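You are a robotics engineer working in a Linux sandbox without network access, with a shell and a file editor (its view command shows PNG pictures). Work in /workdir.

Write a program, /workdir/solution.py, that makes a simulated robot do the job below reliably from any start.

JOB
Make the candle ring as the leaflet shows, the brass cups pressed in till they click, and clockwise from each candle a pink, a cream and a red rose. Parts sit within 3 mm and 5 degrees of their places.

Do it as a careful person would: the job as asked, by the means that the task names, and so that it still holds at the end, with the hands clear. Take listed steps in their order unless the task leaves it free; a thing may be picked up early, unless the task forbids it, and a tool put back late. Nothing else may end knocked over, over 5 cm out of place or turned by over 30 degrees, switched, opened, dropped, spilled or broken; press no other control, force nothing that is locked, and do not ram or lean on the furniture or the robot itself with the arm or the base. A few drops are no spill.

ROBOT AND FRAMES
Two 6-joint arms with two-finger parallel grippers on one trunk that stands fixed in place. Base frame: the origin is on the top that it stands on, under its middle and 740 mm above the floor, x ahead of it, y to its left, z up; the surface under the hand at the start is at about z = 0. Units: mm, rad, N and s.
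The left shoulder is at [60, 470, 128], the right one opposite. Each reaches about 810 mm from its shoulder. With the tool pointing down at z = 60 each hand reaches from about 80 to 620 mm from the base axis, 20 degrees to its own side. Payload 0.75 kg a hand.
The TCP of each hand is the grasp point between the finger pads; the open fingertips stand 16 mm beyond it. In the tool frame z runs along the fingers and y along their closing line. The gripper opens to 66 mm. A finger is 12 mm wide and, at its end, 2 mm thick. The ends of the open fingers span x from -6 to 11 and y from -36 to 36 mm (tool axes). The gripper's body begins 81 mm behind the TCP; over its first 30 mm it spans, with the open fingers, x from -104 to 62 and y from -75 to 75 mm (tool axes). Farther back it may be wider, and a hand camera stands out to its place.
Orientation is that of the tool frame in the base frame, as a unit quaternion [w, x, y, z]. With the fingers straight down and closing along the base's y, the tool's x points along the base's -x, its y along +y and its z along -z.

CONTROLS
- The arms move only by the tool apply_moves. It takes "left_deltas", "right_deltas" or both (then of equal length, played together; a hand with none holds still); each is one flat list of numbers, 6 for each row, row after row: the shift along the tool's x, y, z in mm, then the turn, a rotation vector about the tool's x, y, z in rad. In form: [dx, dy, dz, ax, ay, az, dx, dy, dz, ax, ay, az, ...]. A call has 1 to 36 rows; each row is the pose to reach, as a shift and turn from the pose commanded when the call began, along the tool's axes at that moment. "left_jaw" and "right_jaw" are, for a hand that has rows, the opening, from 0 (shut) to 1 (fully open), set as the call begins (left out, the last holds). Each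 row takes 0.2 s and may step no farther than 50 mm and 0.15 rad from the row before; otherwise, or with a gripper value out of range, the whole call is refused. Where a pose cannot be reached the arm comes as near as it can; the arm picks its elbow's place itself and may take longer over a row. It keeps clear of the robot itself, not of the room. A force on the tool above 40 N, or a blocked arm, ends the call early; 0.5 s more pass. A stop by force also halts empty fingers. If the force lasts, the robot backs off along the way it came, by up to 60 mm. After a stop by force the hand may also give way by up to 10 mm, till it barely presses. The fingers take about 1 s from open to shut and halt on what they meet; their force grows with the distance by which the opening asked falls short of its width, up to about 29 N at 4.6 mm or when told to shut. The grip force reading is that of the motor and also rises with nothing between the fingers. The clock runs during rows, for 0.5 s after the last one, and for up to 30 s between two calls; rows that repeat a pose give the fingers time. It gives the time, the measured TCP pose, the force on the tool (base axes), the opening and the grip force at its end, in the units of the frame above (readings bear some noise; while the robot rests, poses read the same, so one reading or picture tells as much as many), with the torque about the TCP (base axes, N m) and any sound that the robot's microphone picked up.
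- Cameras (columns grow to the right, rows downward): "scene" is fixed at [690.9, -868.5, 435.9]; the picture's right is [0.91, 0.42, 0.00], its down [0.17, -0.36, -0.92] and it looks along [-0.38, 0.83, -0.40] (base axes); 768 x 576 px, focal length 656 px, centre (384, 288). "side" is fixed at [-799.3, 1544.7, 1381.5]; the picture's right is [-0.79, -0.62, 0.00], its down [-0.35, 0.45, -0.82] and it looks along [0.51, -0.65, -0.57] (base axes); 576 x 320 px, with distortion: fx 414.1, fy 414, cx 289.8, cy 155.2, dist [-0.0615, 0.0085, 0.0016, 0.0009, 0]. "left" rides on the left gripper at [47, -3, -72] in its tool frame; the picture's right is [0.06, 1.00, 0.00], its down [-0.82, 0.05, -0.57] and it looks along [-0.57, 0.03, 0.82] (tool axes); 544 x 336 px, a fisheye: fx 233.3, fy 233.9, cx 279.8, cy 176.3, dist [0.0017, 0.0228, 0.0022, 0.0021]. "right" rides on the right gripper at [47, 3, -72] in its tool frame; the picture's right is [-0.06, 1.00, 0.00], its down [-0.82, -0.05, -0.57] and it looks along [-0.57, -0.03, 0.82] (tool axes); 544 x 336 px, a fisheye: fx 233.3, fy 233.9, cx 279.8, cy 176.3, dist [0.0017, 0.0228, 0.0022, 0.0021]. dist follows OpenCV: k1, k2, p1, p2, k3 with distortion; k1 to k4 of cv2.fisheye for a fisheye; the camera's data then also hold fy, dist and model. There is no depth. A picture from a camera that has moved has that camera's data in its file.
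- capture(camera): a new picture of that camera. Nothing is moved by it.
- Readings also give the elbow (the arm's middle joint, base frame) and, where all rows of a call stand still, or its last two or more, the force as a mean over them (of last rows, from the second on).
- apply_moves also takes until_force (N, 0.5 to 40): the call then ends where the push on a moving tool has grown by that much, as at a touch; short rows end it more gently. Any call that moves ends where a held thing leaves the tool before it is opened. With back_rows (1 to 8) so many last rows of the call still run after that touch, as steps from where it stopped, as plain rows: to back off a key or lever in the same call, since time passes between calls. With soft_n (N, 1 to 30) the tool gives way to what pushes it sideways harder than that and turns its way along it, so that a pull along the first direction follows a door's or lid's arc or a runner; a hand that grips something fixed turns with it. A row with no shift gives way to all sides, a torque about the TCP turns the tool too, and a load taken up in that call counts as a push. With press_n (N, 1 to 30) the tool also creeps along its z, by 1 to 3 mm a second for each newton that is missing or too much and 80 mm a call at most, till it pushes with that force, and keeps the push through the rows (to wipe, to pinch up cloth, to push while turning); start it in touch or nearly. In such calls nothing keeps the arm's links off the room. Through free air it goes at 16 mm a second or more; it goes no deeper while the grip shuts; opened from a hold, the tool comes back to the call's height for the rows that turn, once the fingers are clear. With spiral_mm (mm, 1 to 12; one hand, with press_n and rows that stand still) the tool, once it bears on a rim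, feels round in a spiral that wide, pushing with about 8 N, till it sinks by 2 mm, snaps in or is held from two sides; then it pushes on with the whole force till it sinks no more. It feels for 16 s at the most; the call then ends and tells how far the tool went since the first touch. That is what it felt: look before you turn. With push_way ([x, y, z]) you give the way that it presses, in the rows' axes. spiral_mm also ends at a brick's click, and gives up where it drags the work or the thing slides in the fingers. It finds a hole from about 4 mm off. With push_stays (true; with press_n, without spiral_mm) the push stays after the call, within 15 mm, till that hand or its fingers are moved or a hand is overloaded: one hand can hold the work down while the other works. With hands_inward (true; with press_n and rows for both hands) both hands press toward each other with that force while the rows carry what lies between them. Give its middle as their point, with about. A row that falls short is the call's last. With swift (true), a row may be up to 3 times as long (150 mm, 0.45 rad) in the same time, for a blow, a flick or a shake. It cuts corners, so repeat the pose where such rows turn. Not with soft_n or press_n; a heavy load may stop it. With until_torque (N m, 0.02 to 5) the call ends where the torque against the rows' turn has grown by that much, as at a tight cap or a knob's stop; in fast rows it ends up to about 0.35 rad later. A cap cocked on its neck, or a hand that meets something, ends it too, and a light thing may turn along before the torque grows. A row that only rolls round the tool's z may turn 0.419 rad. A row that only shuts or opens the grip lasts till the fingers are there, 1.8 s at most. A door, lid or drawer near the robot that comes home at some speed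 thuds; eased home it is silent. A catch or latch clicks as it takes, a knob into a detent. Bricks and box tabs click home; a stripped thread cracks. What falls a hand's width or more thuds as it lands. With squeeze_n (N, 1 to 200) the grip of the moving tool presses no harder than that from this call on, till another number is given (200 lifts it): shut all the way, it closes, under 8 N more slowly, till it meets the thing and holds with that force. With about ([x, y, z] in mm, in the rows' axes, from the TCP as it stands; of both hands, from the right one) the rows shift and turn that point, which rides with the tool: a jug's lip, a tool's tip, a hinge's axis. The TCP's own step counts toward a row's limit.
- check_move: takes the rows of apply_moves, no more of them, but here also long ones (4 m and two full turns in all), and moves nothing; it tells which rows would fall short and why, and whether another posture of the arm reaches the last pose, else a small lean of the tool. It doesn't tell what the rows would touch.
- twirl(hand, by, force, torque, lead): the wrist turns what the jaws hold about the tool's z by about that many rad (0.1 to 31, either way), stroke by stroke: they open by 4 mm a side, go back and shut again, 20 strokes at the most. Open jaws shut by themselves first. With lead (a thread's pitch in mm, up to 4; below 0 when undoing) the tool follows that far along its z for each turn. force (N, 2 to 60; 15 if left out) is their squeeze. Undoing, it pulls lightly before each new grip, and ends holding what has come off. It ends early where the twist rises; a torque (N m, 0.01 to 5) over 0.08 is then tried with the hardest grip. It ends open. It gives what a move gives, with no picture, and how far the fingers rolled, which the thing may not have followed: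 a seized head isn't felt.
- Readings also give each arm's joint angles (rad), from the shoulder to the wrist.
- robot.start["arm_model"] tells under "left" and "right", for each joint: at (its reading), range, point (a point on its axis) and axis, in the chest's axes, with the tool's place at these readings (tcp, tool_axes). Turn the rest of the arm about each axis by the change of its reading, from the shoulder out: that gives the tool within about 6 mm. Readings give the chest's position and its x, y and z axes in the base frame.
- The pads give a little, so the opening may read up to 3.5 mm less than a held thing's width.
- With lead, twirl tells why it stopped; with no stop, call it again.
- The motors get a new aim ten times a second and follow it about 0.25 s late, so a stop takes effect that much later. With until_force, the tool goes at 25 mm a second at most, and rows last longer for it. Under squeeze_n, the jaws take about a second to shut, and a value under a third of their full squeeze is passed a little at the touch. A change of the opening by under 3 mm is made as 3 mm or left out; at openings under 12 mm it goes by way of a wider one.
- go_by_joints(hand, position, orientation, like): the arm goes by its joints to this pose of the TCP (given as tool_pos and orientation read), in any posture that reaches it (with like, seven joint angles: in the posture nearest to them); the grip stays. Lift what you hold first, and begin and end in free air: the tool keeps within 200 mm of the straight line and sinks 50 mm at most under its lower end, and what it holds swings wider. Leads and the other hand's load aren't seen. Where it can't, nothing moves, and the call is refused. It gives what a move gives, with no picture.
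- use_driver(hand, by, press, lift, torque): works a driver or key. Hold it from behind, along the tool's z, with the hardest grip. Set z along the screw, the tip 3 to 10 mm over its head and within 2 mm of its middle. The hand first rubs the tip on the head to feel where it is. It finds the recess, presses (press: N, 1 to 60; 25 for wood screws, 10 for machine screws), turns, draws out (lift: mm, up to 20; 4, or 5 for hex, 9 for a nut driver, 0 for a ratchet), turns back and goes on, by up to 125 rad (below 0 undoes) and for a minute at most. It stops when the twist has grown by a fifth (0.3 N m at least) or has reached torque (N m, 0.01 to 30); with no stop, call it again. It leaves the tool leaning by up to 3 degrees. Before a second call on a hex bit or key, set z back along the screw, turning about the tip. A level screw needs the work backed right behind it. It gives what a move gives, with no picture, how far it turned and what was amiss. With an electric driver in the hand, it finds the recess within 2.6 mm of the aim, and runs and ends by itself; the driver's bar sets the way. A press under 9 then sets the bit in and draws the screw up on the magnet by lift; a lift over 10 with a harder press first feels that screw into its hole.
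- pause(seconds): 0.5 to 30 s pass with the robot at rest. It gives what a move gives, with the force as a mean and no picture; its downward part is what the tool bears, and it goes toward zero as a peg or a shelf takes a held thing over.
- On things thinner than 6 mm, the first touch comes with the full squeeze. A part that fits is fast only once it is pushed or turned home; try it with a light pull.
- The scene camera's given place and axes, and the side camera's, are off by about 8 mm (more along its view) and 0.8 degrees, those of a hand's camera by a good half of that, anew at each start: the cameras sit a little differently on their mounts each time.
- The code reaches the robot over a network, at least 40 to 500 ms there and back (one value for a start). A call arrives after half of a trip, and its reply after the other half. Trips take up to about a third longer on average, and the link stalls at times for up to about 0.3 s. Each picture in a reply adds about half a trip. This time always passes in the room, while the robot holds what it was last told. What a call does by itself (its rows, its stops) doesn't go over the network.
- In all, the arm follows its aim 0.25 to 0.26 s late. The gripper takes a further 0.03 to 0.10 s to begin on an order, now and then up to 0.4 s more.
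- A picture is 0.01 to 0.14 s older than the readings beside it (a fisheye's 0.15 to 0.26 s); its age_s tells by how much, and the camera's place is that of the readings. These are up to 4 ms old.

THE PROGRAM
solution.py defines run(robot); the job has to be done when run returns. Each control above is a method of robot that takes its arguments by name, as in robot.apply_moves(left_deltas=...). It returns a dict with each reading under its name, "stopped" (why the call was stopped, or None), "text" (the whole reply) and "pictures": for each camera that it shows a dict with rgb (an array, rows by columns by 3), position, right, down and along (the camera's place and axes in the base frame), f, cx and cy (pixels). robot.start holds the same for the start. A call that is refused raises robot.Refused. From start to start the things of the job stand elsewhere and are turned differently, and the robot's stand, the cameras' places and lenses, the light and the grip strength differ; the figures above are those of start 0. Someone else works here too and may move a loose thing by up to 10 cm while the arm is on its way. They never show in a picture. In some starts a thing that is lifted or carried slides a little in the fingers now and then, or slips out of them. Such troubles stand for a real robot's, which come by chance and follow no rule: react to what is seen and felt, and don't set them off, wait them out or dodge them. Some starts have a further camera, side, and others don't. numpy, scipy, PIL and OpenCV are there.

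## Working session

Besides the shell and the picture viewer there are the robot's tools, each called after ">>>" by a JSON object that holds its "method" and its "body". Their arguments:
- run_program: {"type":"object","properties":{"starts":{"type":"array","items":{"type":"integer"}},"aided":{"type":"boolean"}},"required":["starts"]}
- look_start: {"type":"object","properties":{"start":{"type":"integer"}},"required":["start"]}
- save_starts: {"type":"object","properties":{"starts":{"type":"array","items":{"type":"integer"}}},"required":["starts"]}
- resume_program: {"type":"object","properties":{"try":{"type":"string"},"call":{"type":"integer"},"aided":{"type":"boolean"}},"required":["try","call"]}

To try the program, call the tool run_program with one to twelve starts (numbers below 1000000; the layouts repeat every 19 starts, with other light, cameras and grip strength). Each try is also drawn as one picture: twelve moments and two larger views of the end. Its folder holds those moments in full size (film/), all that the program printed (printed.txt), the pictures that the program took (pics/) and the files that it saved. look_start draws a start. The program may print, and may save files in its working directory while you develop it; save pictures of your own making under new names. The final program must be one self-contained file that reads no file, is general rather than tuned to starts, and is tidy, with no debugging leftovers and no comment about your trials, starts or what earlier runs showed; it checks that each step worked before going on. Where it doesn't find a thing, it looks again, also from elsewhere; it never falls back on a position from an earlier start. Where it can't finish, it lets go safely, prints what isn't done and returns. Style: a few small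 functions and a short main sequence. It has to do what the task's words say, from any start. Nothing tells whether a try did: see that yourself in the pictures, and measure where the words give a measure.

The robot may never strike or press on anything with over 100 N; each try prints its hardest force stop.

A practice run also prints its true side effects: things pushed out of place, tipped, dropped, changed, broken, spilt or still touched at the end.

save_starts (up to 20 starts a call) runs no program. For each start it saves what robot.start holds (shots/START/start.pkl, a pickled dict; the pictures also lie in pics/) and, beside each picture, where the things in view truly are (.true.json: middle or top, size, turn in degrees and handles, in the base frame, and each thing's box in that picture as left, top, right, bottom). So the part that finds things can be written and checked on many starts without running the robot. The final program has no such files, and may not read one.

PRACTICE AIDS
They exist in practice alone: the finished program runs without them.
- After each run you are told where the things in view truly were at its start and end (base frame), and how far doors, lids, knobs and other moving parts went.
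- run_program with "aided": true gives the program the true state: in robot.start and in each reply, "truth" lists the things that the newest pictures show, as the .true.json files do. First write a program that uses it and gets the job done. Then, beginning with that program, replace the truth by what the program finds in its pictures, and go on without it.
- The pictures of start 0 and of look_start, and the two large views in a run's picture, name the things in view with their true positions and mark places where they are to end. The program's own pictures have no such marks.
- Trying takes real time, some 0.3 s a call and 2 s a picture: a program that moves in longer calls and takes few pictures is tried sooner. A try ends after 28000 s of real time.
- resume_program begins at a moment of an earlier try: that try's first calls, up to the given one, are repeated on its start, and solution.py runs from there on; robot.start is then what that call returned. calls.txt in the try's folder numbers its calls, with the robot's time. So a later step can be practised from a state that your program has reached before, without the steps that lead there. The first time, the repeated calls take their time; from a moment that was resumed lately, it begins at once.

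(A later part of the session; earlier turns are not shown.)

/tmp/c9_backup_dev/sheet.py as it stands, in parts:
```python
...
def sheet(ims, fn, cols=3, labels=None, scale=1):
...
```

>>> {"method": "run_program", "body": {"starts": [40,42,43,44,45,48,51,52,53,54]}}

```text
start 40: the program ran to its end; ended at 2872 s after 1325 calls; force stops 0; side effects: none; picture: runs/027_start40/film.png
truly, at the start (base frame, mm): moss ring middle [390.0, 0.0, 18.0], turned -90.0 degrees; leaf collar middle [204.0, -202.0, 8.0], turned -104.0 degrees; candle middle [415.0, -217.0, 61.0], turned -88.0 degrees; leaf collar middle [202.0, -70.0, 8.0], turned -93.0 degrees; candle middle [417.0, -285.0, 61.0], turned -88.0 degrees; leaf collar middle [302.0, -442.0, 8.0], turned 175.0 degrees; candle middle [419.0, -353.0, 61.0], turned -88.0 degrees; rose head middle [100.0, 70.0, 22.0], turned -76.0 degrees; rose head middle [253.0, 376.0, 27.0], turned -148.0 degrees; rose head middle [494.0, 312.0, 22.0], turned -92.0 degrees; rose head middle [65.0, 241.0, 22.0], turned -70.0 degrees; rose head middle [485.0, 192.0, 22.0], turned 161.0 degrees; rose head middle [199.0, 325.0, 22.0], turned 176.0 degrees; rose head middle [480.0, 426.0, 22.0], turned 23.0 degrees; rose head middle [334.0, 192.0, 47.0], turned 47.0 degrees; rose head middle [370.0, 428.0, 22.0], turned 35.0 degrees
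truly, at the end (base frame, mm): moss ring middle [390.0, 0.0, 18.0], turned -90.0 degrees; leaf collar middle [341.0, 82.0, 44.0], turned -84.0 degrees; candle middle [484.0, 1.0, 96.0], turned -45.0 degrees; leaf collar middle [485.0, 0.0, 44.0], turned 8.0 degrees; candle middle [342.0, 82.0, 97.0], turned 96.0 degrees; leaf collar middle [343.0, -82.0, 44.0], turned -153.0 degrees; candle middle [343.0, -83.0, 96.0], turned -129.0 degrees; rose head middle [472.0, 48.0, 52.0], turned 57.0 degrees; rose head middle [436.0, 82.0, 52.0], turned 61.0 degrees; rose head middle [306.0, -48.0, 52.0], turned 10.0 degrees; rose head middle [392.0, -96.0, 52.0], turned 14.0 degrees; rose head middle [295.0, 1.0, 52.0], turned -16.0 degrees; rose head middle [388.0, 97.0, 52.0], turned 92.0 degrees; rose head middle [307.0, 45.0, 52.0], turned 25.0 degrees; rose head middle [437.0, -80.0, 52.0], turned 5.0 degrees; rose head middle [473.0, -46.0, 52.0], turned 120.0 degrees
Trouble: a red rose is not where it was

start 42: the program ran to its end; ended at 3049 s after 1477 calls; force stops 0; side effects: none; picture: runs/027_start42/film.png
truly, at the start (base frame, mm): moss ring middle [355.0, -5.0, 18.0], turned -90.0 degrees; leaf collar middle [181.0, -195.0, 8.0], turned -90.0 degrees; candle middle [429.0, -207.0, 61.0], turned -90.0 degrees; leaf collar middle [309.0, -431.0, 8.0], turned 90.0 degrees; candle middle [429.0, -275.0, 61.0], turned -90.0 degrees; leaf collar middle [577.0, -308.0, 8.0], turned -100.0 degrees; candle middle [429.0, -343.0, 61.0], turned -90.0 degrees; rose head middle [315.0, 461.0, 22.0], turned -117.0 degrees; rose head middle [497.0, 332.0, 22.0], turned -84.0 degrees; rose head middle [495.0, 193.0, 22.0], turned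 -101.0 degrees; rose head middle [424.0, 462.0, 22.0], turned 132.0 degrees; rose head middle [476.0, 258.0, 22.0], turned 143.0 degrees; rose head middle [74.0, 265.0, 22.0], turned 13.0 degrees; rose head middle [154.0, 55.0, 22.0], turned 61.0 degrees; rose head middle [372.0, 159.0, 29.0], turned 21.0 degrees; rose head middle [205.0, 223.0, 25.0], turned -89.0 degrees
truly, at the end (base frame, mm): moss ring middle [356.0, -5.0, 18.0], turned -90.0 degrees; leaf collar middle [451.0, -5.0, 44.0], turned -29.0 degrees; candle middle [310.0, 78.0, 96.0], turned 30.0 degrees; leaf collar middle [309.0, 78.0, 44.0], turned -99.0 degrees; candle middle [308.0, -87.0, 97.0], turned -125.0 degrees; leaf collar middle [308.0, -87.0, 44.0], turned -161.0 degrees; candle middle [450.0, -5.0, 96.0], turned -52.0 degrees; rose head middle [353.0, -100.0, 52.0], turned 11.0 degrees; rose head middle [262.0, -3.0, 52.0], turned -89.0 degrees; rose head middle [271.0, -52.0, 52.0], turned 18.0 degrees; rose head middle [273.0, 42.0, 52.0], turned 36.0 degrees; rose head middle [405.0, 79.0, 52.0], turned 63.0 degrees; rose head middle [439.0, -52.0, 52.0], turned 137.0 degrees; rose head middle [437.0, 40.0, 52.0], turned 59.0 degrees; rose head middle [404.0, -86.0, 52.0], turned 122.0 degrees; rose head middle [355.0, 89.0, 52.0], turned 63.0 degrees
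Trouble: a cream rose is not where it was
Trouble: a cream rose is not where it was

start 43: the program ran to its end; ended at 2155 s after 1166 calls; force stops 0; side effects: none; picture: runs/027_start43/film.png
truly, at the start (base frame, mm): moss ring middle [369.0, -33.0, 18.0], turned -89.0 degrees; leaf collar middle [175.0, -14.0, 8.0], turned -94.0 degrees; candle middle [429.0, -207.0, 61.0], turned -90.0 degrees; leaf collar middle [160.0, -229.0, 8.0], turned -54.0 degrees; candle middle [429.0, -275.0, 61.0], turned -90.0 degrees; leaf collar middle [45.0, -306.0, 8.0], turned -72.0 degrees; candle middle [429.0, -343.0, 61.0], turned -90.0 degrees; rose head middle [337.0, 265.0, 47.0], turned -90.0 degrees; rose head middle [310.0, 447.0, 22.0], turned -129.0 degrees; rose head middle [401.0, 407.0, 22.0], turned 170.0 degrees; rose head middle [93.0, 119.0, 22.0], turned 72.0 degrees; rose head middle [192.0, 174.0, 22.0], turned -16.0 degrees; rose head middle [492.0, 392.0, 22.0], turned -162.0 degrees; rose head middle [446.0, 217.0, 27.0], turned 111.0 degrees; rose head middle [488.0, 153.0, 22.0], turned 20.0 degrees; rose head middle [119.0, 287.0, 22.0], turned 122.0 degrees
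truly, at the end (base frame, mm): moss ring middle [369.0, -34.0, 18.0], turned -89.0 degrees; leaf collar middle [319.0, 47.0, 44.0], turned 158.0 degrees; candle middle [463.0, -31.0, 96.0], turned 63.0 degrees; leaf collar middle [463.0, -32.0, 44.0], turned -28.0 degrees; candle middle [321.0, 47.0, 96.0], turned 46.0 degrees; leaf collar middle [323.0, -117.0, 44.0], turned 96.0 degrees; candle middle [324.0, -118.0, 97.0], turned -72.0 degrees; rose head middle [369.0, -128.0, 52.0], turned -34.0 degrees; rose head middle [415.0, 48.0, 52.0], turned 63.0 degrees; rose head middle [452.0, -79.0, 52.0], turned 147.0 degrees; rose head middle [284.0, 10.0, 52.0], turned 28.0 degrees; rose head middle [419.0, -117.0, 52.0], turned 110.0 degrees; rose head middle [286.0, -84.0, 52.0], turned 17.0 degrees; rose head middle [451.0, 17.0, 52.0], turned 179.0 degrees; rose head middle [272.0, -35.0, 52.0], turned -20.0 degrees; rose head middle [367.0, 63.0, 52.0], turned 83.0 degrees

start 44: the program ran to its end; ended at 2511 s after 1322 calls; force stops 0; side effects: none; picture: runs/027_start44/film.png
truly, at the start (base frame, mm): moss ring middle [372.0, 2.0, 18.0], turned -85.0 degrees; leaf collar middle [215.0, -428.0, 8.0], turned 91.0 degrees; candle middle [380.0, -191.0, 61.0], turned -77.0 degrees; leaf collar middle [214.0, -243.0, 8.0], turned 97.0 degrees; candle middle [395.0, -257.0, 61.0], turned -77.0 degrees; leaf collar middle [521.0, -295.0, 8.0], turned -90.0 degrees; candle middle [411.0, -323.0, 61.0], turned -77.0 degrees; rose head middle [80.0, 67.0, 22.0], turned 91.0 degrees; rose head middle [129.0, 272.0, 22.0], turned -127.0 degrees; rose head middle [492.0, 217.0, 22.0], turned 15.0 degrees; rose head middle [260.0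, 190.0, 47.0], turned 123.0 degrees; rose head middle [478.0, 421.0, 22.0], turned -177.0 degrees; rose head middle [380.0, 441.0, 22.0], turned 85.0 degrees; rose head middle [484.0, 310.0, 22.0], turned -100.0 degrees; rose head middle [185.0, -58.0, 22.0], turned 9.0 degrees; rose head middle [181.0, 148.0, 22.0], turned 164.0 degrees
truly, at the end (base frame, mm): moss ring middle [373.0, 4.0, 18.0], turned -85.0 degrees; leaf collar middle [319.0, 82.0, 44.0], turned 18.0 degrees; candle middle [467.0, 12.0, 96.0], turned 10.0 degrees; leaf collar middle [468.0, 12.0, 44.0], turned 166.0 degrees; candle middle [333.0, -83.0, 96.0], turned -8.0 degrees; leaf collar middle [333.0, -82.0, 44.0], turned 9.0 degrees; candle middle [319.0, 83.0, 96.0], turned -162.0 degrees; rose head middle [286.0, 42.0, 52.0], turned 15.0 degrees; rose head middle [280.0, -4.0, 52.0], turned -13.0 degrees; rose head middle [367.0, 99.0, 52.0], turned 60.0 degrees; rose head middle [383.0, -91.0, 52.0], turned 54.0 degrees; rose head middle [412.0, 88.0, 52.0], turned 45.0 degrees; rose head middle [295.0, -49.0, 52.0], turned 16.0 degrees; rose head middle [449.0, 57.0, 52.0], turned 29.0 degrees; rose head middle [427.0, -72.0, 52.0], turned 108.0 degrees; rose head middle [458.0, -38.0, 52.0], turned 137.0 degrees
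Trouble: a cup is not where it was

start 45: the program ran to its end; ended at 2428 s after 1318 calls; force stops 0; side effects: none; picture: runs/027_start45/film.png
truly, at the start (base frame, mm): moss ring middle [355.0, -5.0, 18.0], turned -90.0 degrees; leaf collar middle [527.0, -308.0, 8.0], turned 114.0 degrees; candle middle [429.0, -207.0, 61.0], turned -90.0 degrees; leaf collar middle [248.0, -196.0, 8.0], turned -23.0 degrees; candle middle [429.0, -275.0, 61.0], turned -90.0 degrees; leaf collar middle [244.0, -481.0, 8.0], turned 23.0 degrees; candle middle [429.0, -343.0, 61.0], turned -90.0 degrees; rose head middle [448.0, 365.0, 15.0], turned 175.0 degrees; rose head middle [262.0, 340.0, 47.0], turned -19.0 degrees; rose head middle [501.0, 276.0, 22.0], turned -92.0 degrees; rose head middle [260.0, 190.0, 47.0], turned 123.0 degrees; rose head middle [355.0, 458.0, 22.0], turned 23.0 degrees; rose head middle [159.0, 303.0, 22.0], turned -47.0 degrees; rose head middle [498.0, 190.0, 22.0], turned 160.0 degrees; rose head middle [110.0, 169.0, 22.0], turned 3.0 degrees; rose head middle [218.0, 450.0, 22.0], turned -74.0 degrees
truly, at the end (base frame, mm): moss ring middle [355.0, -5.0, 18.0], turned -90.0 degrees; leaf collar middle [308.0, -87.0, 44.0], turned 36.0 degrees; candle middle [308.0, 78.0, 96.0], turned -100.0 degrees; leaf collar middle [451.0, -4.0, 44.0], turned -145.0 degrees; candle middle [308.0, -88.0, 96.0], turned -177.0 degrees; leaf collar middle [308.0, 78.0, 44.0], turned -142.0 degrees; candle middle [451.0, -4.0, 96.0], turned 118.0 degrees; rose head middle [274.0, 43.0, 52.0], turned 30.0 degrees; rose head middle [258.0, -4.0, 52.0], turned -175.0 degrees; rose head middle [439.0, -52.0, 52.0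], turned 115.0 degrees; rose head middle [356.0, -98.0, 52.0], turned -152.0 degrees; rose head middle [404.0, 77.0, 52.0], turned 13.0 degrees; rose head middle [274.0, -54.0, 52.0], turned 11.0 degrees; rose head middle [438.0, 41.0, 52.0], turned 81.0 degrees; rose head middle [402.0, -85.0, 52.0], turned 110.0 degrees; rose head middle [356.0, 88.0, 52.0], turned 65.0 degrees
Trouble: a cup is not where it was

start 48: the program ran to its end; ended at 2407 s after 1256 calls; force stops 0; side effects: none; picture: runs/027_start48/film.png
truly, at the start (base frame, mm): moss ring middle [319.0, -35.0, 18.0], turned -98.0 degrees; leaf collar middle [127.0, -135.0, 8.0], turned -84.0 degrees; candle middle [364.0, -253.0, 61.0], turned -90.0 degrees; leaf collar middle [150.0, -346.0, 8.0], turned -44.0 degrees; candle middle [364.0, -321.0, 61.0], turned -90.0 degrees; leaf collar middle [229.0, -486.0, 8.0], turned 77.0 degrees; candle middle [364.0, -389.0, 61.0], turned -90.0 degrees; rose head middle [431.0, 356.0, 22.0], turned 62.0 degrees; rose head middle [354.0, 386.0, 22.0], turned -50.0 degrees; rose head middle [50.0, 221.0, 22.0], turned -133.0 degrees; rose head middle [103.0, 317.0, 22.0], turned 135.0 degrees; rose head middle [436.0, 195.0, 22.0], turned 88.0 degrees; rose head middle [262.0, 405.0, 22.0], turned -131.0 degrees; rose head middle [360.0, 290.0, 47.0], turned -24.0 degrees; rose head middle [443.0, 272.0, 22.0], turned 5.0 degrees; rose head middle [210.0, 215.0, 47.0], turned 118.0 degrees
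truly, at the end (base frame, mm): moss ring middle [319.0, -35.0, 18.0], turned -97.0 degrees; leaf collar middle [414.0, -48.0, 44.0], turned -71.0 degrees; candle middle [283.0, 54.0, 96.0], turned -124.0 degrees; leaf collar middle [282.0, 52.0, 44.0], turned 106.0 degrees; candle middle [262.0, -110.0, 96.0], turned 9.0 degrees; leaf collar middle [261.0, -111.0, 44.0], turned -124.0 degrees; candle middle [414.0, -48.0, 96.0], turned -2.0 degrees; rose head middle [244.0, 21.0, 52.0], turned 29.0 degrees; rose head middle [356.0, -123.0, 52.0], turned 135.0 degrees; rose head middle [332.0, 61.0, 52.0], turned 48.0 degrees; rose head middle [408.0, 3.0, 52.0], turned 121.0 degrees; rose head middle [375.0, 40.0, 52.0], turned 47.0 degrees; rose head middle [233.0, -72.0, 52.0], turned 5.0 degrees; rose head middle [309.0, -129.0, 52.0], turned 93.0 degrees; rose head middle [224.0, -21.0, 52.0], turned -17.0 degrees; rose head middle [395.0, -91.0, 52.0], turned 75.0 degrees

start 51: the program ran to its end; ended at 1720 s after 924 calls; force stops 0; side effects: none; picture: runs/027_start51/film.png
truly, at the start (base frame, mm): moss ring middle [340.0, -2.0, 18.0], turned -88.0 degrees; leaf collar middle [279.0, -413.0, 8.0], turned -81.0 degrees; candle middle [429.0, -207.0, 61.0], turned -90.0 degrees; leaf collar middle [281.0, -291.0, 8.0], turned 88.0 degrees; candle middle [429.0, -275.0, 61.0], turned -90.0 degrees; leaf collar middle [56.0, -274.0, 8.0], turned -76.0 degrees; candle middle [429.0, -343.0, 61.0], turned -90.0 degrees; rose head middle [496.0, 235.0, 22.0], turned 87.0 degrees; rose head middle [110.0, 286.0, 22.0], turned 174.0 degrees; rose head middle [414.0, 451.0, 22.0], turned 90.0 degrees; rose head middle [200.0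, 210.0, 25.0], turned -61.0 degrees; rose head middle [496.0, 125.0, 22.0], turned -1.0 degrees; rose head middle [210.0, 448.0, 22.0], turned 95.0 degrees; rose head middle [451.0, 339.0, 26.0], turned 124.0 degrees; rose head middle [123.0, -12.0, 22.0], turned -42.0 degrees; rose head middle [312.0, 431.0, 22.0], turned 154.0 degrees
truly, at the end (base frame, mm): moss ring middle [341.0, -1.0, 18.0], turned -88.0 degrees; leaf collar middle [279.0, -413.0, 8.0], turned -81.0 degrees; candle middle [429.0, -207.0, 61.0], turned -90.0 degrees; leaf collar middle [281.0, -291.0, 8.0], turned 88.0 degrees; candle middle [429.0, -275.0, 61.0], turned -90.0 degrees; leaf collar middle [56.0, -274.0, 8.0], turned -76.0 degrees; candle middle [429.0, -343.0, 61.0], turned -90.0 degrees; rose head middle [496.0, 235.0, 22.0], turned 87.0 degrees; rose head middle [110.0, 286.0, 22.0], turned 174.0 degrees; rose head middle [414.0, 451.0, 22.0], turned 90.0 degrees; rose head middle [200.0, 210.0, 25.0], turned -61.0 degrees; rose head middle [466.0, 133.0, 21.0], turned -6.0 degrees; rose head middle [210.0, 448.0, 22.0], turned 95.0 degrees; rose head middle [451.0, 339.0, 26.0], turned 124.0 degrees; rose head middle [123.0, -12.0, 22.0], turned -42.0 degrees; rose head middle [312.0, 431.0, 22.0], turned 154.0 degrees
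Trouble: the right arm stopped: stopped in row 5 (right hand): the held thing left the tool; the commanded pose is now the measured one
Trouble: the left arm stopped: stopped in row 6 (left hand): the held thing left the tool; the commanded pose is now the measured one
Trouble: a cup is out of reach
Trouble: no cup is in sight and reach
Trouble: no cup is in sight and reach
Trouble: a cup is out of reach
Not done: the cup in hole 8
Not done: the collar in hole 0
Not done: the collar in hole 4
Not done: the collar in hole 8
Not done: the red rose in hole 3
Not done: the red rose in hole 7
Not done: the red rose in hole 11
Not done: the cream rose in hole 2
Not done: the cream rose in hole 6
Not done: the cream rose in hole 10
Not done: the pink rose in hole 1
Not done: the pink rose in hole 5
Not done: the pink rose in hole 9
Not done: the candle in hole 0
Not done: the candle in hole 4
Not done: the candle in hole 8

start 52: the program ran to its end; ended at 4041 s after 1970 calls; force stops 0; side effects: none; picture: runs/027_start52/film.png
truly, at the start (base frame, mm): moss ring middle [379.0, 10.0, 18.0], turned 80.0 degrees; leaf collar middle [133.0, -46.0, 8.0], turned -65.0 degrees; candle middle [401.0, -244.0, 61.0], turned -92.0 degrees; leaf collar middle [231.0, -234.0, 8.0], turned -13.0 degrees; candle middle [399.0, -312.0, 61.0], turned -92.0 degrees; leaf collar middle [127.0, -343.0, 8.0], turned -57.0 degrees; candle middle [397.0, -379.0, 61.0], turned -92.0 degrees; rose head middle [336.0, 339.0, 47.0], turned -160.0 degrees; rose head middle [255.0, 377.0, 26.0], turned 149.0 degrees; rose head middle [127.0, 139.0, 22.0], turned 26.0 degrees; rose head middle [260.0, 190.0, 47.0], turned 123.0 degrees; rose head middle [461.0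, 286.0, 22.0], turned 159.0 degrees; rose head middle [411.0, 426.0, 22.0], turned 96.0 degrees; rose head middle [490.0, 208.0, 22.0], turned 79.0 degrees; rose head middle [183.0, 240.0, 22.0], turned -36.0 degrees; rose head middle [103.0, 281.0, 22.0], turned -3.0 degrees
truly, at the end (base frame, mm): moss ring middle [379.0, 10.0, 18.0], turned 80.0 degrees; leaf collar middle [411.0, -80.0, 44.0], turned -135.0 degrees; candle middle [441.0, 82.0, 96.0], turned -26.0 degrees; leaf collar middle [440.0, 82.0, 44.0], turned 138.0 degrees; candle middle [411.0, -80.0, 96.0], turned -92.0 degrees; leaf collar middle [286.0, 26.0, 44.0], turned -19.0 degrees; candle middle [377.0, -120.0, 41.0], turned -151.0 degrees; rose head middle [451.0, -54.0, 52.0], turned 55.0 degrees; rose head middle [316.0, -62.0, 52.0], turned 18.0 degrees; rose head middle [306.0, 69.0, 52.0], turned 106.0 degrees; rose head middle [288.0, -21.0, 52.0], turned 47.0 degrees; rose head middle [345.0, 100.0, 52.0], turned 139.0 degrees; rose head middle [360.0, -84.0, 52.0], turned 62.0 degrees; rose head middle [396.0, 101.0, 52.0], turned 71.0 degrees; rose head middle [471.0, -7.0, 52.0], turned -2.0 degrees; rose head middle [468.0, 40.0, 52.0], turned 30.0 degrees
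Trouble: a candle does not sit in its place
Trouble: no candle is in sight and reach
Trouble: no candle is in sight and reach
Trouble: no candle is in sight and reach
Trouble: no candle is in sight and reach
Trouble: no candle is in sight and reach
Trouble: no candle is in sight and reach
Not done: the candle in hole 8

start 53: the program ran to its end; ended at 3019 s after 1408 calls; force stops 0; side effects: none; picture: runs/027_start53/film.png
truly, at the start (base frame, mm): moss ring middle [296.0, -64.0, 18.0], turned -88.0 degrees; leaf collar middle [118.0, -131.0, 8.0], turned -79.0 degrees; candle middle [379.0, -257.0, 61.0], turned -90.0 degrees; leaf collar middle [170.0, -353.0, 8.0], turned 116.0 degrees; candle middle [379.0, -325.0, 61.0], turned -90.0 degrees; leaf collar middle [531.0, -241.0, 8.0], turned -39.0 degrees; candle middle [379.0, -393.0, 61.0], turned -90.0 degrees; rose head middle [98.0, 126.0, 22.0], turned -172.0 degrees; rose head middle [87.0, 324.0, 22.0], turned -61.0 degrees; rose head middle [332.0, 101.0, 26.0], turned -44.0 degrees; rose head middle [165.0, 117.0, 22.0], turned 2.0 degrees; rose head middle [432.0, 304.0, 22.0], turned 5.0 degrees; rose head middle [222.0, 391.0, 22.0], turned 79.0 degrees; rose head middle [427.0, 119.0, 22.0], turned 8.0 degrees; rose head middle [354.0, 405.0, 22.0], turned -171.0 degrees; rose head middle [436.0, 184.0, 22.0], turned 68.0 degrees
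truly, at the end (base frame, mm): moss ring middle [295.0, -65.0, 18.0], turned -89.0 degrees; leaf collar middle [250.0, -148.0, 44.0], turned -71.0 degrees; candle middle [246.0, 17.0, 97.0], turned -25.0 degrees; leaf collar middle [246.0, 16.0, 44.0], turned 27.0 degrees; candle middle [390.0, -62.0, 96.0], turned 156.0 degrees; leaf collar middle [391.0, -62.0, 44.0], turned 92.0 degrees; candle middle [250.0, -147.0, 96.0], turned 85.0 degrees; rose head middle [297.0, -158.0, 52.0], turned 166.0 degrees; rose head middle [343.0, 18.0, 52.0], turned 24.0 degrees; rose head middle [294.0, 30.0, 52.0], turned 46.0 degrees; rose head middle [375.0, -16.0, 52.0], turned 25.0 degrees; rose head middle [203.0, -67.0, 52.0], turned -16.0 degrees; rose head middle [378.0, -108.0, 52.0], turned 123.0 degrees; rose head middle [210.0, -20.0, 52.0], turned 28.0 degrees; rose head middle [344.0, -144.0, 52.0], turned 124.0 degrees; rose head middle [216.0, -113.0, 52.0], turned 21.0 degrees
Trouble: the fingers missed a cup

start 54: the program ran to its end; ended at 2299 s after 1166 calls; force stops 0; side effects: none; picture: runs/027_start54/film.png
truly, at the start (base frame, mm): moss ring middle [305.0, -55.0, 18.0], turned -90.0 degrees; leaf collar middle [86.0, -105.0, 8.0], turned -3.0 degrees; candle middle [379.0, -257.0, 61.0], turned -90.0 degrees; leaf collar middle [219.0, -314.0, 8.0], turned -77.0 degrees; candle middle [379.0, -325.0, 61.0], turned -90.0 degrees; leaf collar middle [82.0, -325.0, 8.0], turned 159.0 degrees; candle middle [379.0, -393.0, 61.0], turned -90.0 degrees; rose head middle [26.0, 135.0, 22.0], turned 159.0 degrees; rose head middle [121.0, 11.0, 22.0], turned -103.0 degrees; rose head middle [445.0, 150.0, 22.0],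 turned -177.0 degrees; rose head middle [387.0, 154.0, 33.0], turned -61.0 degrees; rose head middle [96.0, 301.0, 22.0], turned -173.0 degrees; rose head middle [285.0, 383.0, 22.0], turned -56.0 degrees; rose head middle [434.0, 282.0, 21.0], turned -21.0 degrees; rose head middle [284.0, 142.0, 47.0], turned 47.0 degrees; rose head middle [210.0, 215.0, 47.0], turned 118.0 degrees
truly, at the end (base frame, mm): moss ring middle [305.0, -55.0, 18.0], turned -90.0 degrees; leaf collar middle [401.0, -54.0, 44.0], turned -31.0 degrees; candle middle [257.0, 28.0, 97.0], turned -80.0 degrees; leaf collar middle [258.0, -138.0, 44.0], turned -120.0 degrees; candle middle [258.0, -137.0, 96.0], turned -169.0 degrees; leaf collar middle [257.0, 27.0, 44.0], turned -85.0 degrees; candle middle [400.0, -54.0, 96.0], turned -97.0 degrees; rose head middle [222.0, -9.0, 52.0], turned 34.0 degrees; rose head middle [350.0, 26.0, 52.0], turned 19.0 degrees; rose head middle [304.0, 38.0, 52.0], turned 60.0 degrees; rose head middle [304.0, -150.0, 52.0], turned -1.0 degrees; rose head middle [212.0, -55.0, 52.0], turned -12.0 degrees; rose head middle [222.0, -105.0, 52.0], turned 13.0 degrees; rose head middle [386.0, -9.0, 52.0], turned -3.0 degrees; rose head middle [354.0, -139.0, 52.0], turned -18.0 degrees; rose head middle [387.0, -100.0, 52.0], turned 63.0 degrees
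```

View /workdir/runs/027_start51/film.png

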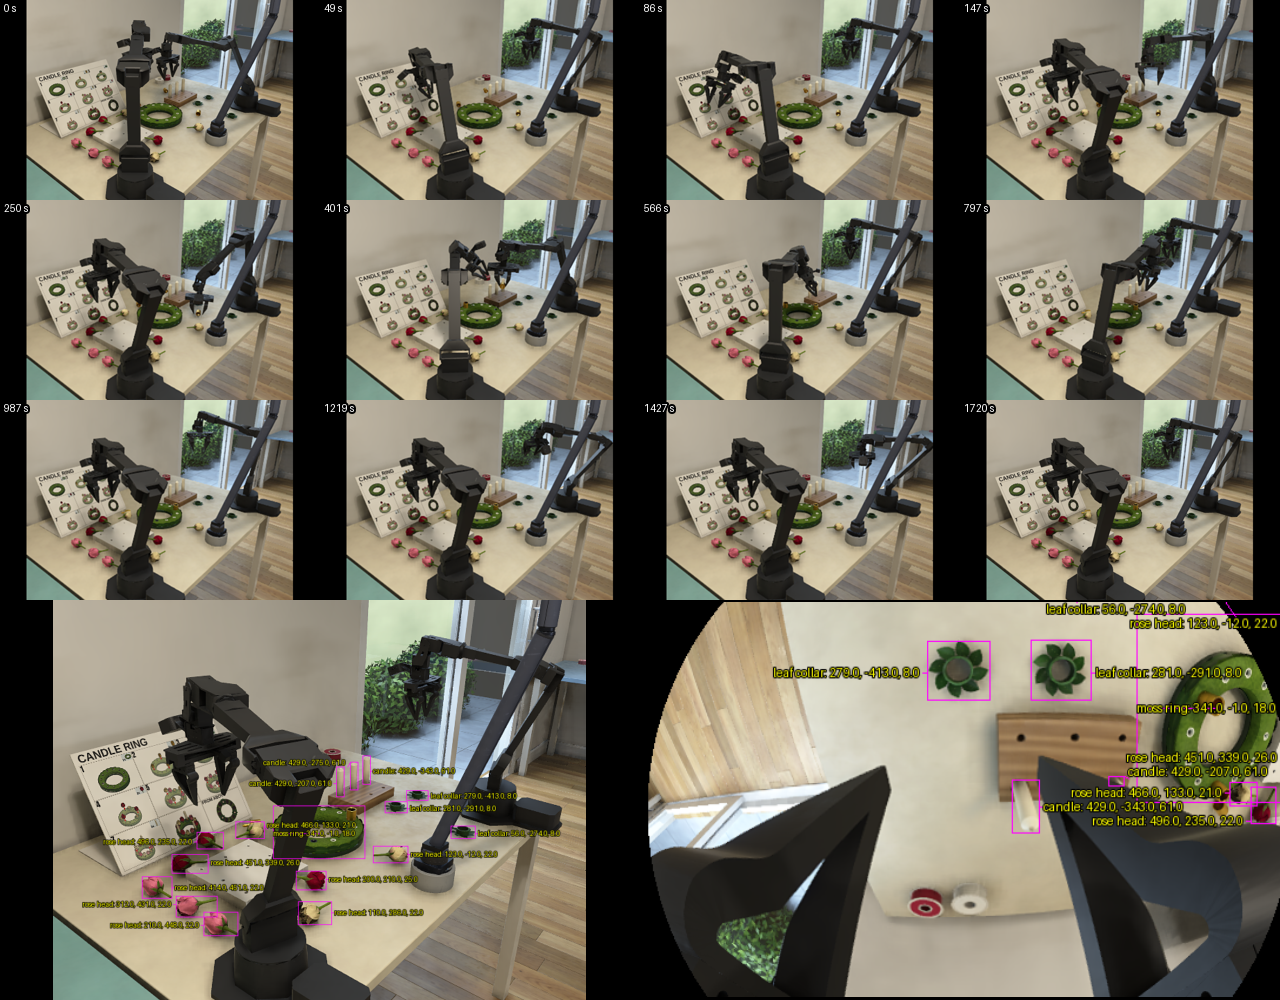

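```bash
cd /workdir/runs/027_start51; ls . film; ls pics | wc -l; grep -n -i "stop\|left the" calls.txt | head; sed -n 1,5p calls.txt | cut -c1-300
```

```text
.:
calls.txt
film
film.png
pics
printed.txt
solution.py

film:
00_0s.png
01_49s.png
02_86s.png
03_147s.png
04_250s.png
05_401s.png
06_566s.png
07_797s.png
08_987s.png
09_1219s.png
10_1427s.png
11_1720s.png
552
1 0.8 s go_by_joints
2 1.7 s go_by_joints
3 4.0 s apply_moves
4 7.7 s apply_moves
5 13.6 s apply_moves
```

```bash
cd /workdir/runs/027_start51; ls pics | tail -100 | grep png | tr '\n' ' '; cat /workdir/dev/sheet.py; cat pics/$(ls pics | grep json | tail -1) | head -c 700; awk '{print $4}' calls.txt | sort | uniq -c; grep -n go_by calls.txt
```

```text
831_right.png 834_right.png 838_right.png 841_right.png 844_right.png 847_right.png 850_right.png 853_right.png 857_left.png 860_left.png 863_left.png 866_left.png 869_left.png 873_left.png 876_left.png 879_left.png 882_left.png 885_left.png 888_left.png 891_left.png 894_left.png 897_left.png 900_left.png 903_left.png 906_left.png 909_left.png 912_left.png 915_left.png 920_right.png 923_right.png 926_right.png 929_right.png 932_right.png 935_right.png 938_right.png 941_right.png 944_right.png 947_right.png 950_right.png 953_right.png 956_right.png 959_right.png 962_right.png 965_right.png 968_right.png 972_right.png 975_right.png 978_right.png 982_right.png 985_right.png import sys, pickle, cv2, numpy as np
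def sheet(ims, fn, cols=3, labels=None, scale=1):
    out=[]
    h=max(i.shape[0] for i in ims); w=max(i.shape[1] for i in ims)
    for k,im in enumerate(ims):
        if im.ndim==2: im=np.dstack([im]*3)
        o=np.zeros((h,w,3),np.uint8); o[:im.shape[0],:im.shape[1]]=im[:,:,::-1]
        if scale!=1: o=cv2.resize(o,None,fx=scale,fy=scale,interpolation=cv2.INTER_CUBIC if scale>1 else cv2.INTER_AREA)
        if labels is not None: cv2.putText(o,str(labels[k]),(4,16),0,.5,(0,0,0),3); cv2.putText(o,str(labels[k]),(4,16),0,.5,(0,255,255),1)
        out.append(o)
    while len(out)%cols: out.append(out[0]*0)
    cv2.imwrite(fn,np.vstack([np.hstack(out[i:i+cols]) for i in range(0,len(out),cols)]))
def pics(run):
    L=pickle.load(open(f'/workdir/runs/{run}/log.pkl','rb'))
    return L,[(i,e,c,p) for i,e in enumerate(L) if e['name']=='capture' for c,p in e['reply']['pictures'].items()]
{"position": [450.4, -53.1, 83.8], "right": [-0.6793, 0.53, 0.5077], "down": [0.5464, -0.0967, 0.832], "along": [0.4901, 0.8425, -0.2238], "f": 233.3, "cx": 279.8, "cy": 176.3, "fy": 233.9, "dist": [0.0017, 0.0228, 0.0022, 0.0021], "model": "fisheye", "age_s": 0.171}    376 apply_moves
    272 capture
      4 go_by_joints
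    272 pause
1:1 0.8 s go_by_joints
2:2 1.7 s go_by_joints
273:273 520.3 s go_by_joints
415:415 779.8 s go_by_joints
```

```bash
cd /workdir/dev; python - <<'EOF'
from sheet import *
P='/workdir/runs/027_start51/pics/'
n=['860_left','863_left','866_left','920_right','926_right','929_right','978_right','982_right','985_right']
sheet([cv2.imread(P+k+'.png')[...,::-1] for k in n],'/tmp/a.png',3,n)
EOF
ls /workdir/runs/027_start51/pics | grep png | sort -n | awk -F_ '$1>225 && $1<470' | tr '\n' ' '
```

```text
230_right.png 234_right.png 246_left.png 248_right.png 259_right.png 269_left.png 271_right.png 275_left.png 278_right.png 280_left.png 296_right.png 298_left.png 302_right.png 306_right.png 322_left.png 325_left.png 328_left.png 331_left.png 334_left.png 337_left.png 340_left.png 344_left.png 347_left.png 350_left.png 353_left.png 356_left.png 359_left.png 363_left.png 366_left.png 369_left.png 372_left.png 375_left.png 378_left.png 382_left.png 386_right.png 389_right.png 392_right.png 395_right.png 398_right.png 401_right.png 405_right.png 408_right.png 411_right.png 414_right.png 417_right.png 420_right.png 423_right.png 427_right.png 430_right.png 433_right.png 436_right.png 439_right.png 442_right.png 445_right.png 450_left.png 453_left.png 
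```

View /tmp/a.png

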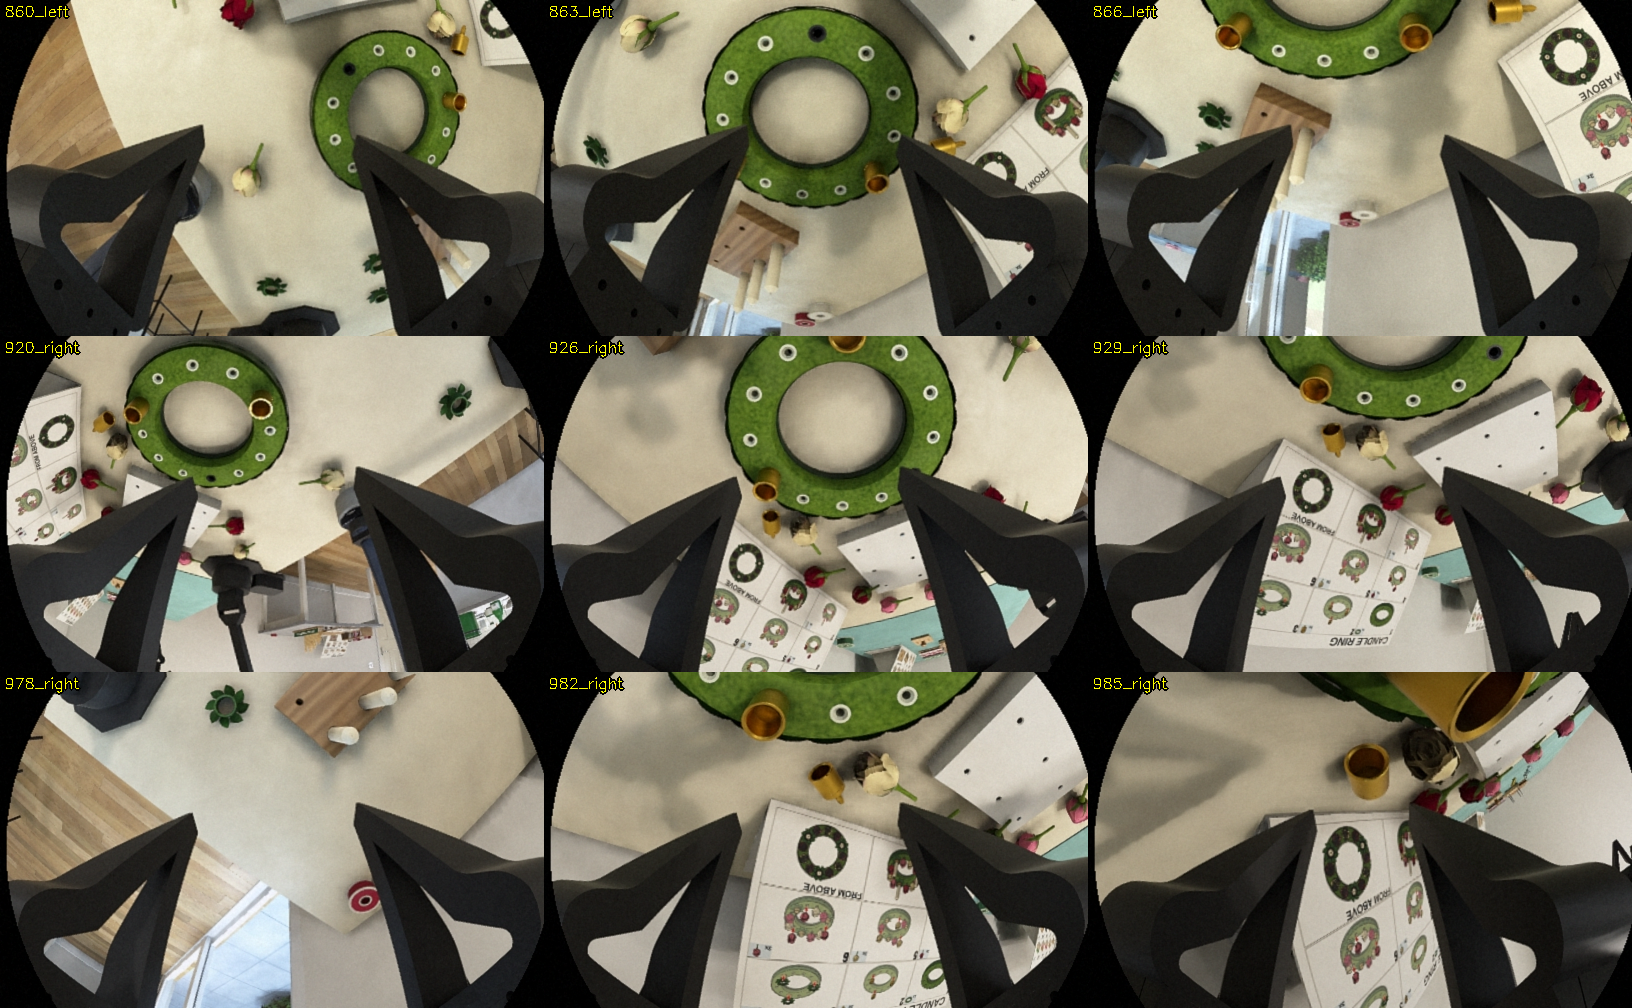

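```bash
cd /workdir/runs/027_start51; awk '{printf "%s:%s:%s ", $1,$2,substr($4,1,3)} NR%12==0{print ""}' calls.txt | sed -n '20,24p;33,36p'; ls pics | grep png | sort -n | awk -F_ '$1>0{k++; printf "%d=%s ",k,$0}' | tr ' ' '\n' | sed -n '56,66p;100,116p' | tr '\n' ' '; awk '$4=="capture"{k++; if(($1>230&&$1<285)||($1>380&&$1<425)) printf "%d@%d ",k,$1}' calls.txt
```

```text
229:442.8:pau 230:443.0:cap 231:444.5:pau 232:444.7:cap 233:452.3:app 234:453.8:pau 235:453.9:cap 236:460.8:app 237:462.3:pau 238:462.5:cap 239:464.0:pau 240:464.2:cap 
241:466.6:app 242:467.9:app 243:469.2:app 244:471.2:app 245:472.9:app 246:474.8:app 247:476.7:app 248:478.5:app 249:480.4:app 250:482.3:app 251:483.8:app 252:484.9:app 
253:486.9:app 254:488.4:pau 255:488.6:cap 256:490.1:pau 257:490.3:cap 258:495.4:app 259:498.3:app 260:499.8:pau 261:499.9:cap 262:504.3:app 263:505.8:pau 264:505.9:cap 
265:508.4:app 266:510.3:app 267:512.0:app 268:513.2:app 269:514.3:app 270:515.2:app 271:517.3:app 272:519.4:app 273:520.3:go_ 274:521.3:app 275:523.2:app 276:530.0:app 
277:535.1:app 278:536.6:pau 279:536.8:cap 280:539.1:app 281:540.6:pau 282:540.8:cap 283:543.5:app 284:545.0:pau 285:545.1:cap 286:547.7:app 287:549.2:pau 288:549.4:cap 
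385:709.0:cap 386:710.9:app 387:712.4:pau 388:712.6:cap 389:716.5:app 390:718.0:pau 391:718.1:cap 392:721.7:app 393:723.2:pau 394:723.4:cap 395:730.2:app 396:731.6:pau 
397:731.8:cap 398:734.9:app 399:756.7:app 400:758.1:pau 401:758.3:cap 402:761.1:app 403:762.5:pau 404:762.7:cap 405:764.5:app 406:766.4:app 407:767.7:app 408:769.2:app 
409:770.6:app 410:771.7:app 411:772.6:app 412:774.8:app 413:776.5:app 414:778.9:app 415:779.8:go_ 416:780.8:app 417:782.7:app 418:787.0:app 419:792.9:app 420:794.4:pau 
421:794.5:cap 422:797.1:app 423:798.6:pau 424:798.8:cap 425:801.5:app 426:803.0:pau 427:803.1:cap 428:805.5:app 429:807.0:pau 430:807.2:cap 431:809.7:app 432:811.2:pau 
56=248_right.png 57=259_right.png 58=269_left.png 59=271_right.png 60=275_left.png 61=278_right.png 62=280_left.png 63=296_right.png 64=298_left.png 65=302_right.png 66=306_right.png 100=427_right.png 101=430_right.png 102=433_right.png 103=436_right.png 104=439_right.png 105=442_right.png 106=445_right.png 107=450_left.png 108=453_left.png 109=470_left.png 110=474_left.png 111=477_left.png 112=480_left.png 113=483_left.png 114=486_left.png 115=489_left.png 116=492_left.png 59@232 60@235 61@238 62@240 63@255 64@257 65@261 66@264 67@279 68@282 101@382 102@385 103@388 104@391 105@394 106@397 107@401 108@404 109@421 110@424 
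```

```bash
cd /workdir/dev; python - <<'EOF'
from sheet import *
P='/workdir/runs/027_start51/pics/'
n=['302_right','306_right','334_left','450_left','453_left','483_left']
sheet([cv2.imread(P+k+'.png')[...,::-1] for k in n],'/tmp/a.png',3,n)
EOF
```

```text
(no output)
```

View /tmp/a.png

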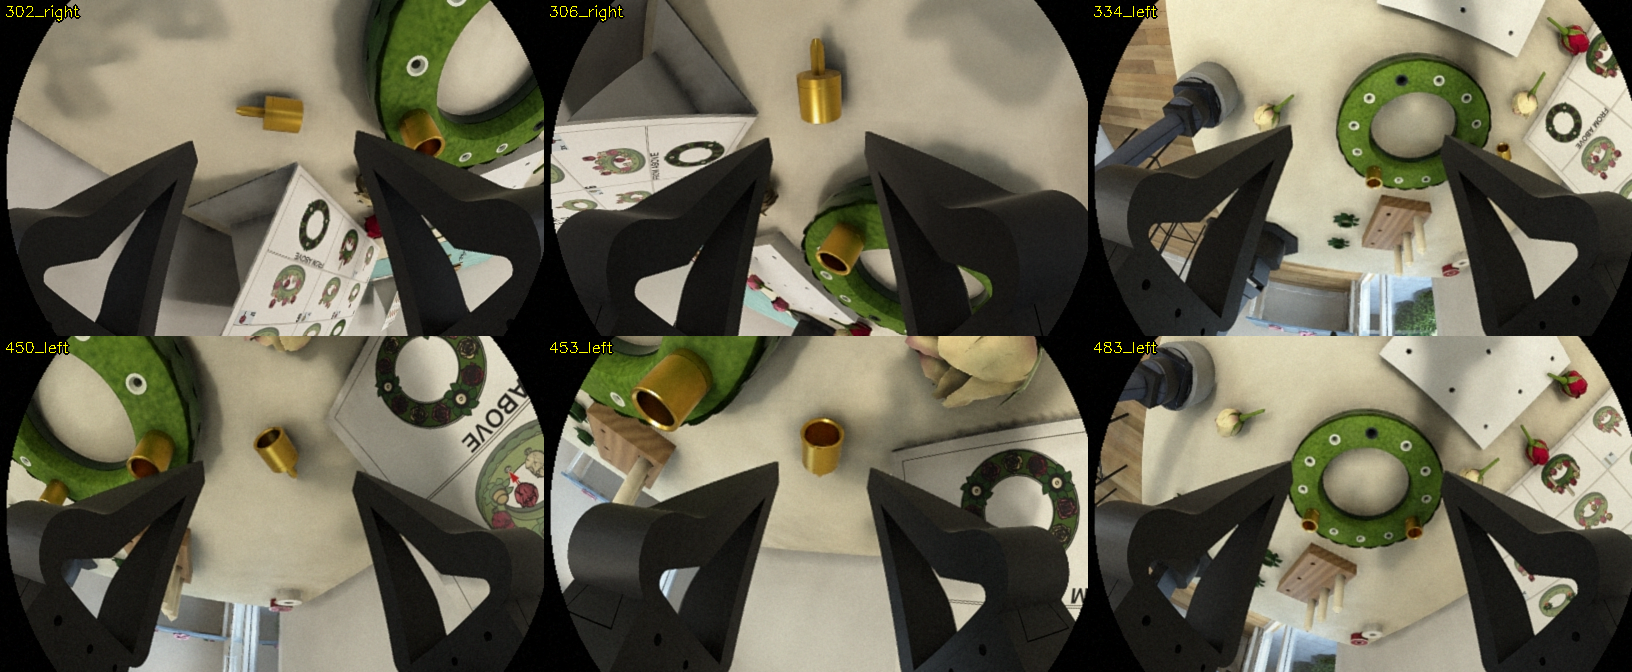

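```bash
cd /workdir/runs/027_start52; awk '$4=="capture"{k++; printf "%d@%d ",k,$1} $4=="go_by_joints"{printf "GO@%d ",$1}' calls.txt | tr ' ' '\n' | tail -n 300 | head -n 75 | tr '\n' ' '; echo;  ls pics | grep png | sort -n | awk -F_ '$1>0{k++; printf "%d=%s ",k,$0}' | tr ' ' '\n' | tail -n 300 | head -n 75 | tr '\n' ' '
```

```text
207@959 208@963 209@966 210@979 211@981 212@991 213@1000 214@1002 215@1005 216@1008 217@1010 218@1021 219@1023 220@1027 221@1029 222@1033 223@1036 224@1048 225@1050 226@1060 227@1070 228@1072 229@1075 230@1078 231@1080 232@1086 233@1088 234@1092 235@1094 236@1099 237@1102 238@1113 239@1116 240@1119 241@1122 242@1125 243@1127 244@1138 245@1140 246@1144 247@1146 248@1150 249@1153 250@1165 251@1168 252@1170 253@1181 254@1183 255@1187 256@1189 257@1193 258@1196 259@1200 260@1203 261@1206 262@1209 263@1212 264@1215 265@1218 266@1221 267@1224 268@1227 269@1230 270@1233 271@1236 272@1239 273@1242 274@1245 275@1248 276@1251 277@1254 278@1257 279@1261 280@1264 281@1267 
207=1028_right.png 208=1032_left.png 209=1035_left.png 210=1048_right.png 211=1050_left.png 212=1060_left.png 213=1069_right.png 214=1071_left.png 215=1074_right.png 216=1078_left.png 217=1080_right.png 218=1091_left.png 219=1093_right.png 220=1097_left.png 221=1099_right.png 222=1103_left.png 223=1106_left.png 224=1118_right.png 225=1120_left.png 226=1131_left.png 227=1141_right.png 228=1143_left.png 229=1146_right.png 230=1149_left.png 231=1151_right.png 232=1157_left.png 233=1159_right.png 234=1163_left.png 235=1165_right.png 236=1170_right.png 237=1173_right.png 238=1184_left.png 239=1187_left.png 240=1191_left.png 241=1194_left.png 242=1197_right.png 243=1199_left.png 244=1210_right.png 245=1212_left.png 246=1216_right.png 247=1218_left.png 248=1222_right.png 249=1225_right.png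 250=1237_left.png 251=1240_right.png 252=1242_left.png 253=1253_right.png 254=1255_left.png 255=1260_right.png 256=1262_left.png 257=1266_right.png 258=1269_right.png 259=1273_left.png 260=1276_left.png 261=1279_left.png 262=1282_left.png 263=1285_left.png 264=1288_left.png 265=1291_left.png 266=1294_left.png 267=1297_left.png 268=1300_left.png 269=1303_left.png 270=1306_left.png 271=1309_left.png 272=1312_left.png 273=1315_left.png 274=1318_left.png 275=1321_left.png 276=1324_left.png 277=1328_left.png 278=1331_left.png 279=1335_right.png 280=1338_right.png 281=1341_right.png 
```

```bash
cd /workdir/dev; python - <<'EOF'
from sheet import *
P='/workdir/runs/027_start52/pics/'
n=['1222_right','1225_right','1240_right','1242_left','1253_right','1255_left','1260_right','1262_left','1269_right']
sheet([cv2.imread(P+k+'.png')[...,::-1] for k in n],'/tmp/a.png',3,n)
EOF
```

```text
(no output)
```

View /tmp/a.png

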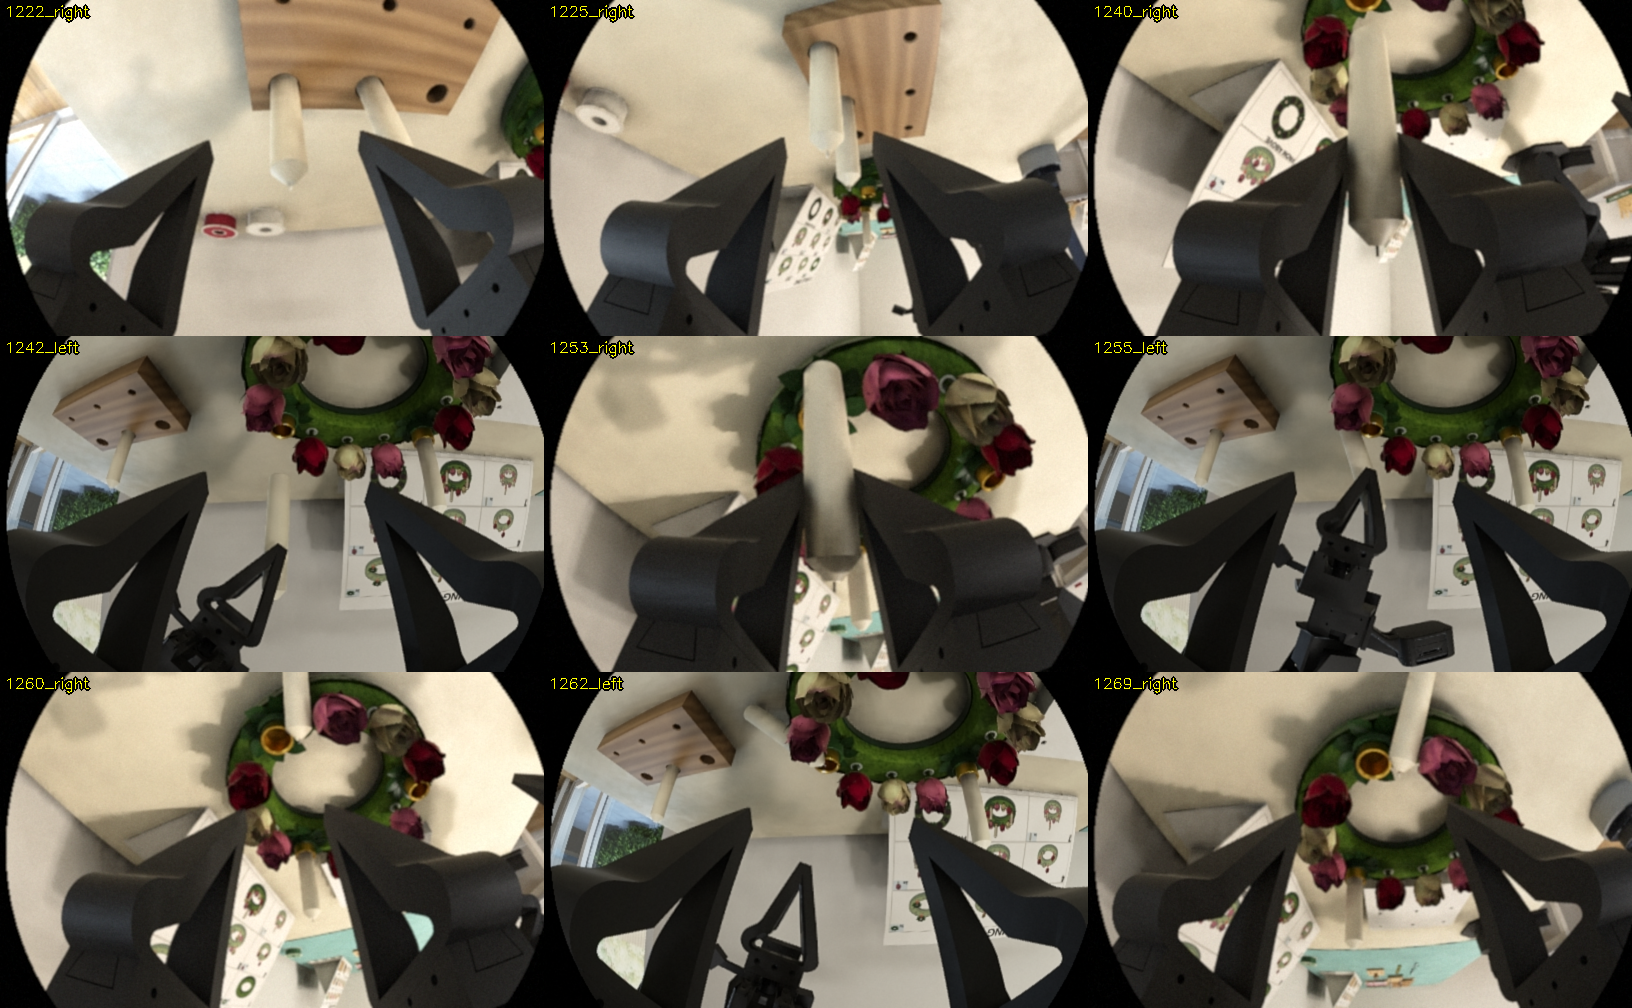

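>>> {"method": "save_starts", "body": {"starts": [51,52]}}

```text
shots/51: start.pkl, pics/000_scene.true.json, pics/000_right.true.json, pics/000_left.true.json, pics/000_side.true.json
shots/52: start.pkl, pics/000_scene.true.json, pics/000_right.true.json, pics/000_left.true.json, pics/000_side.true.json
```

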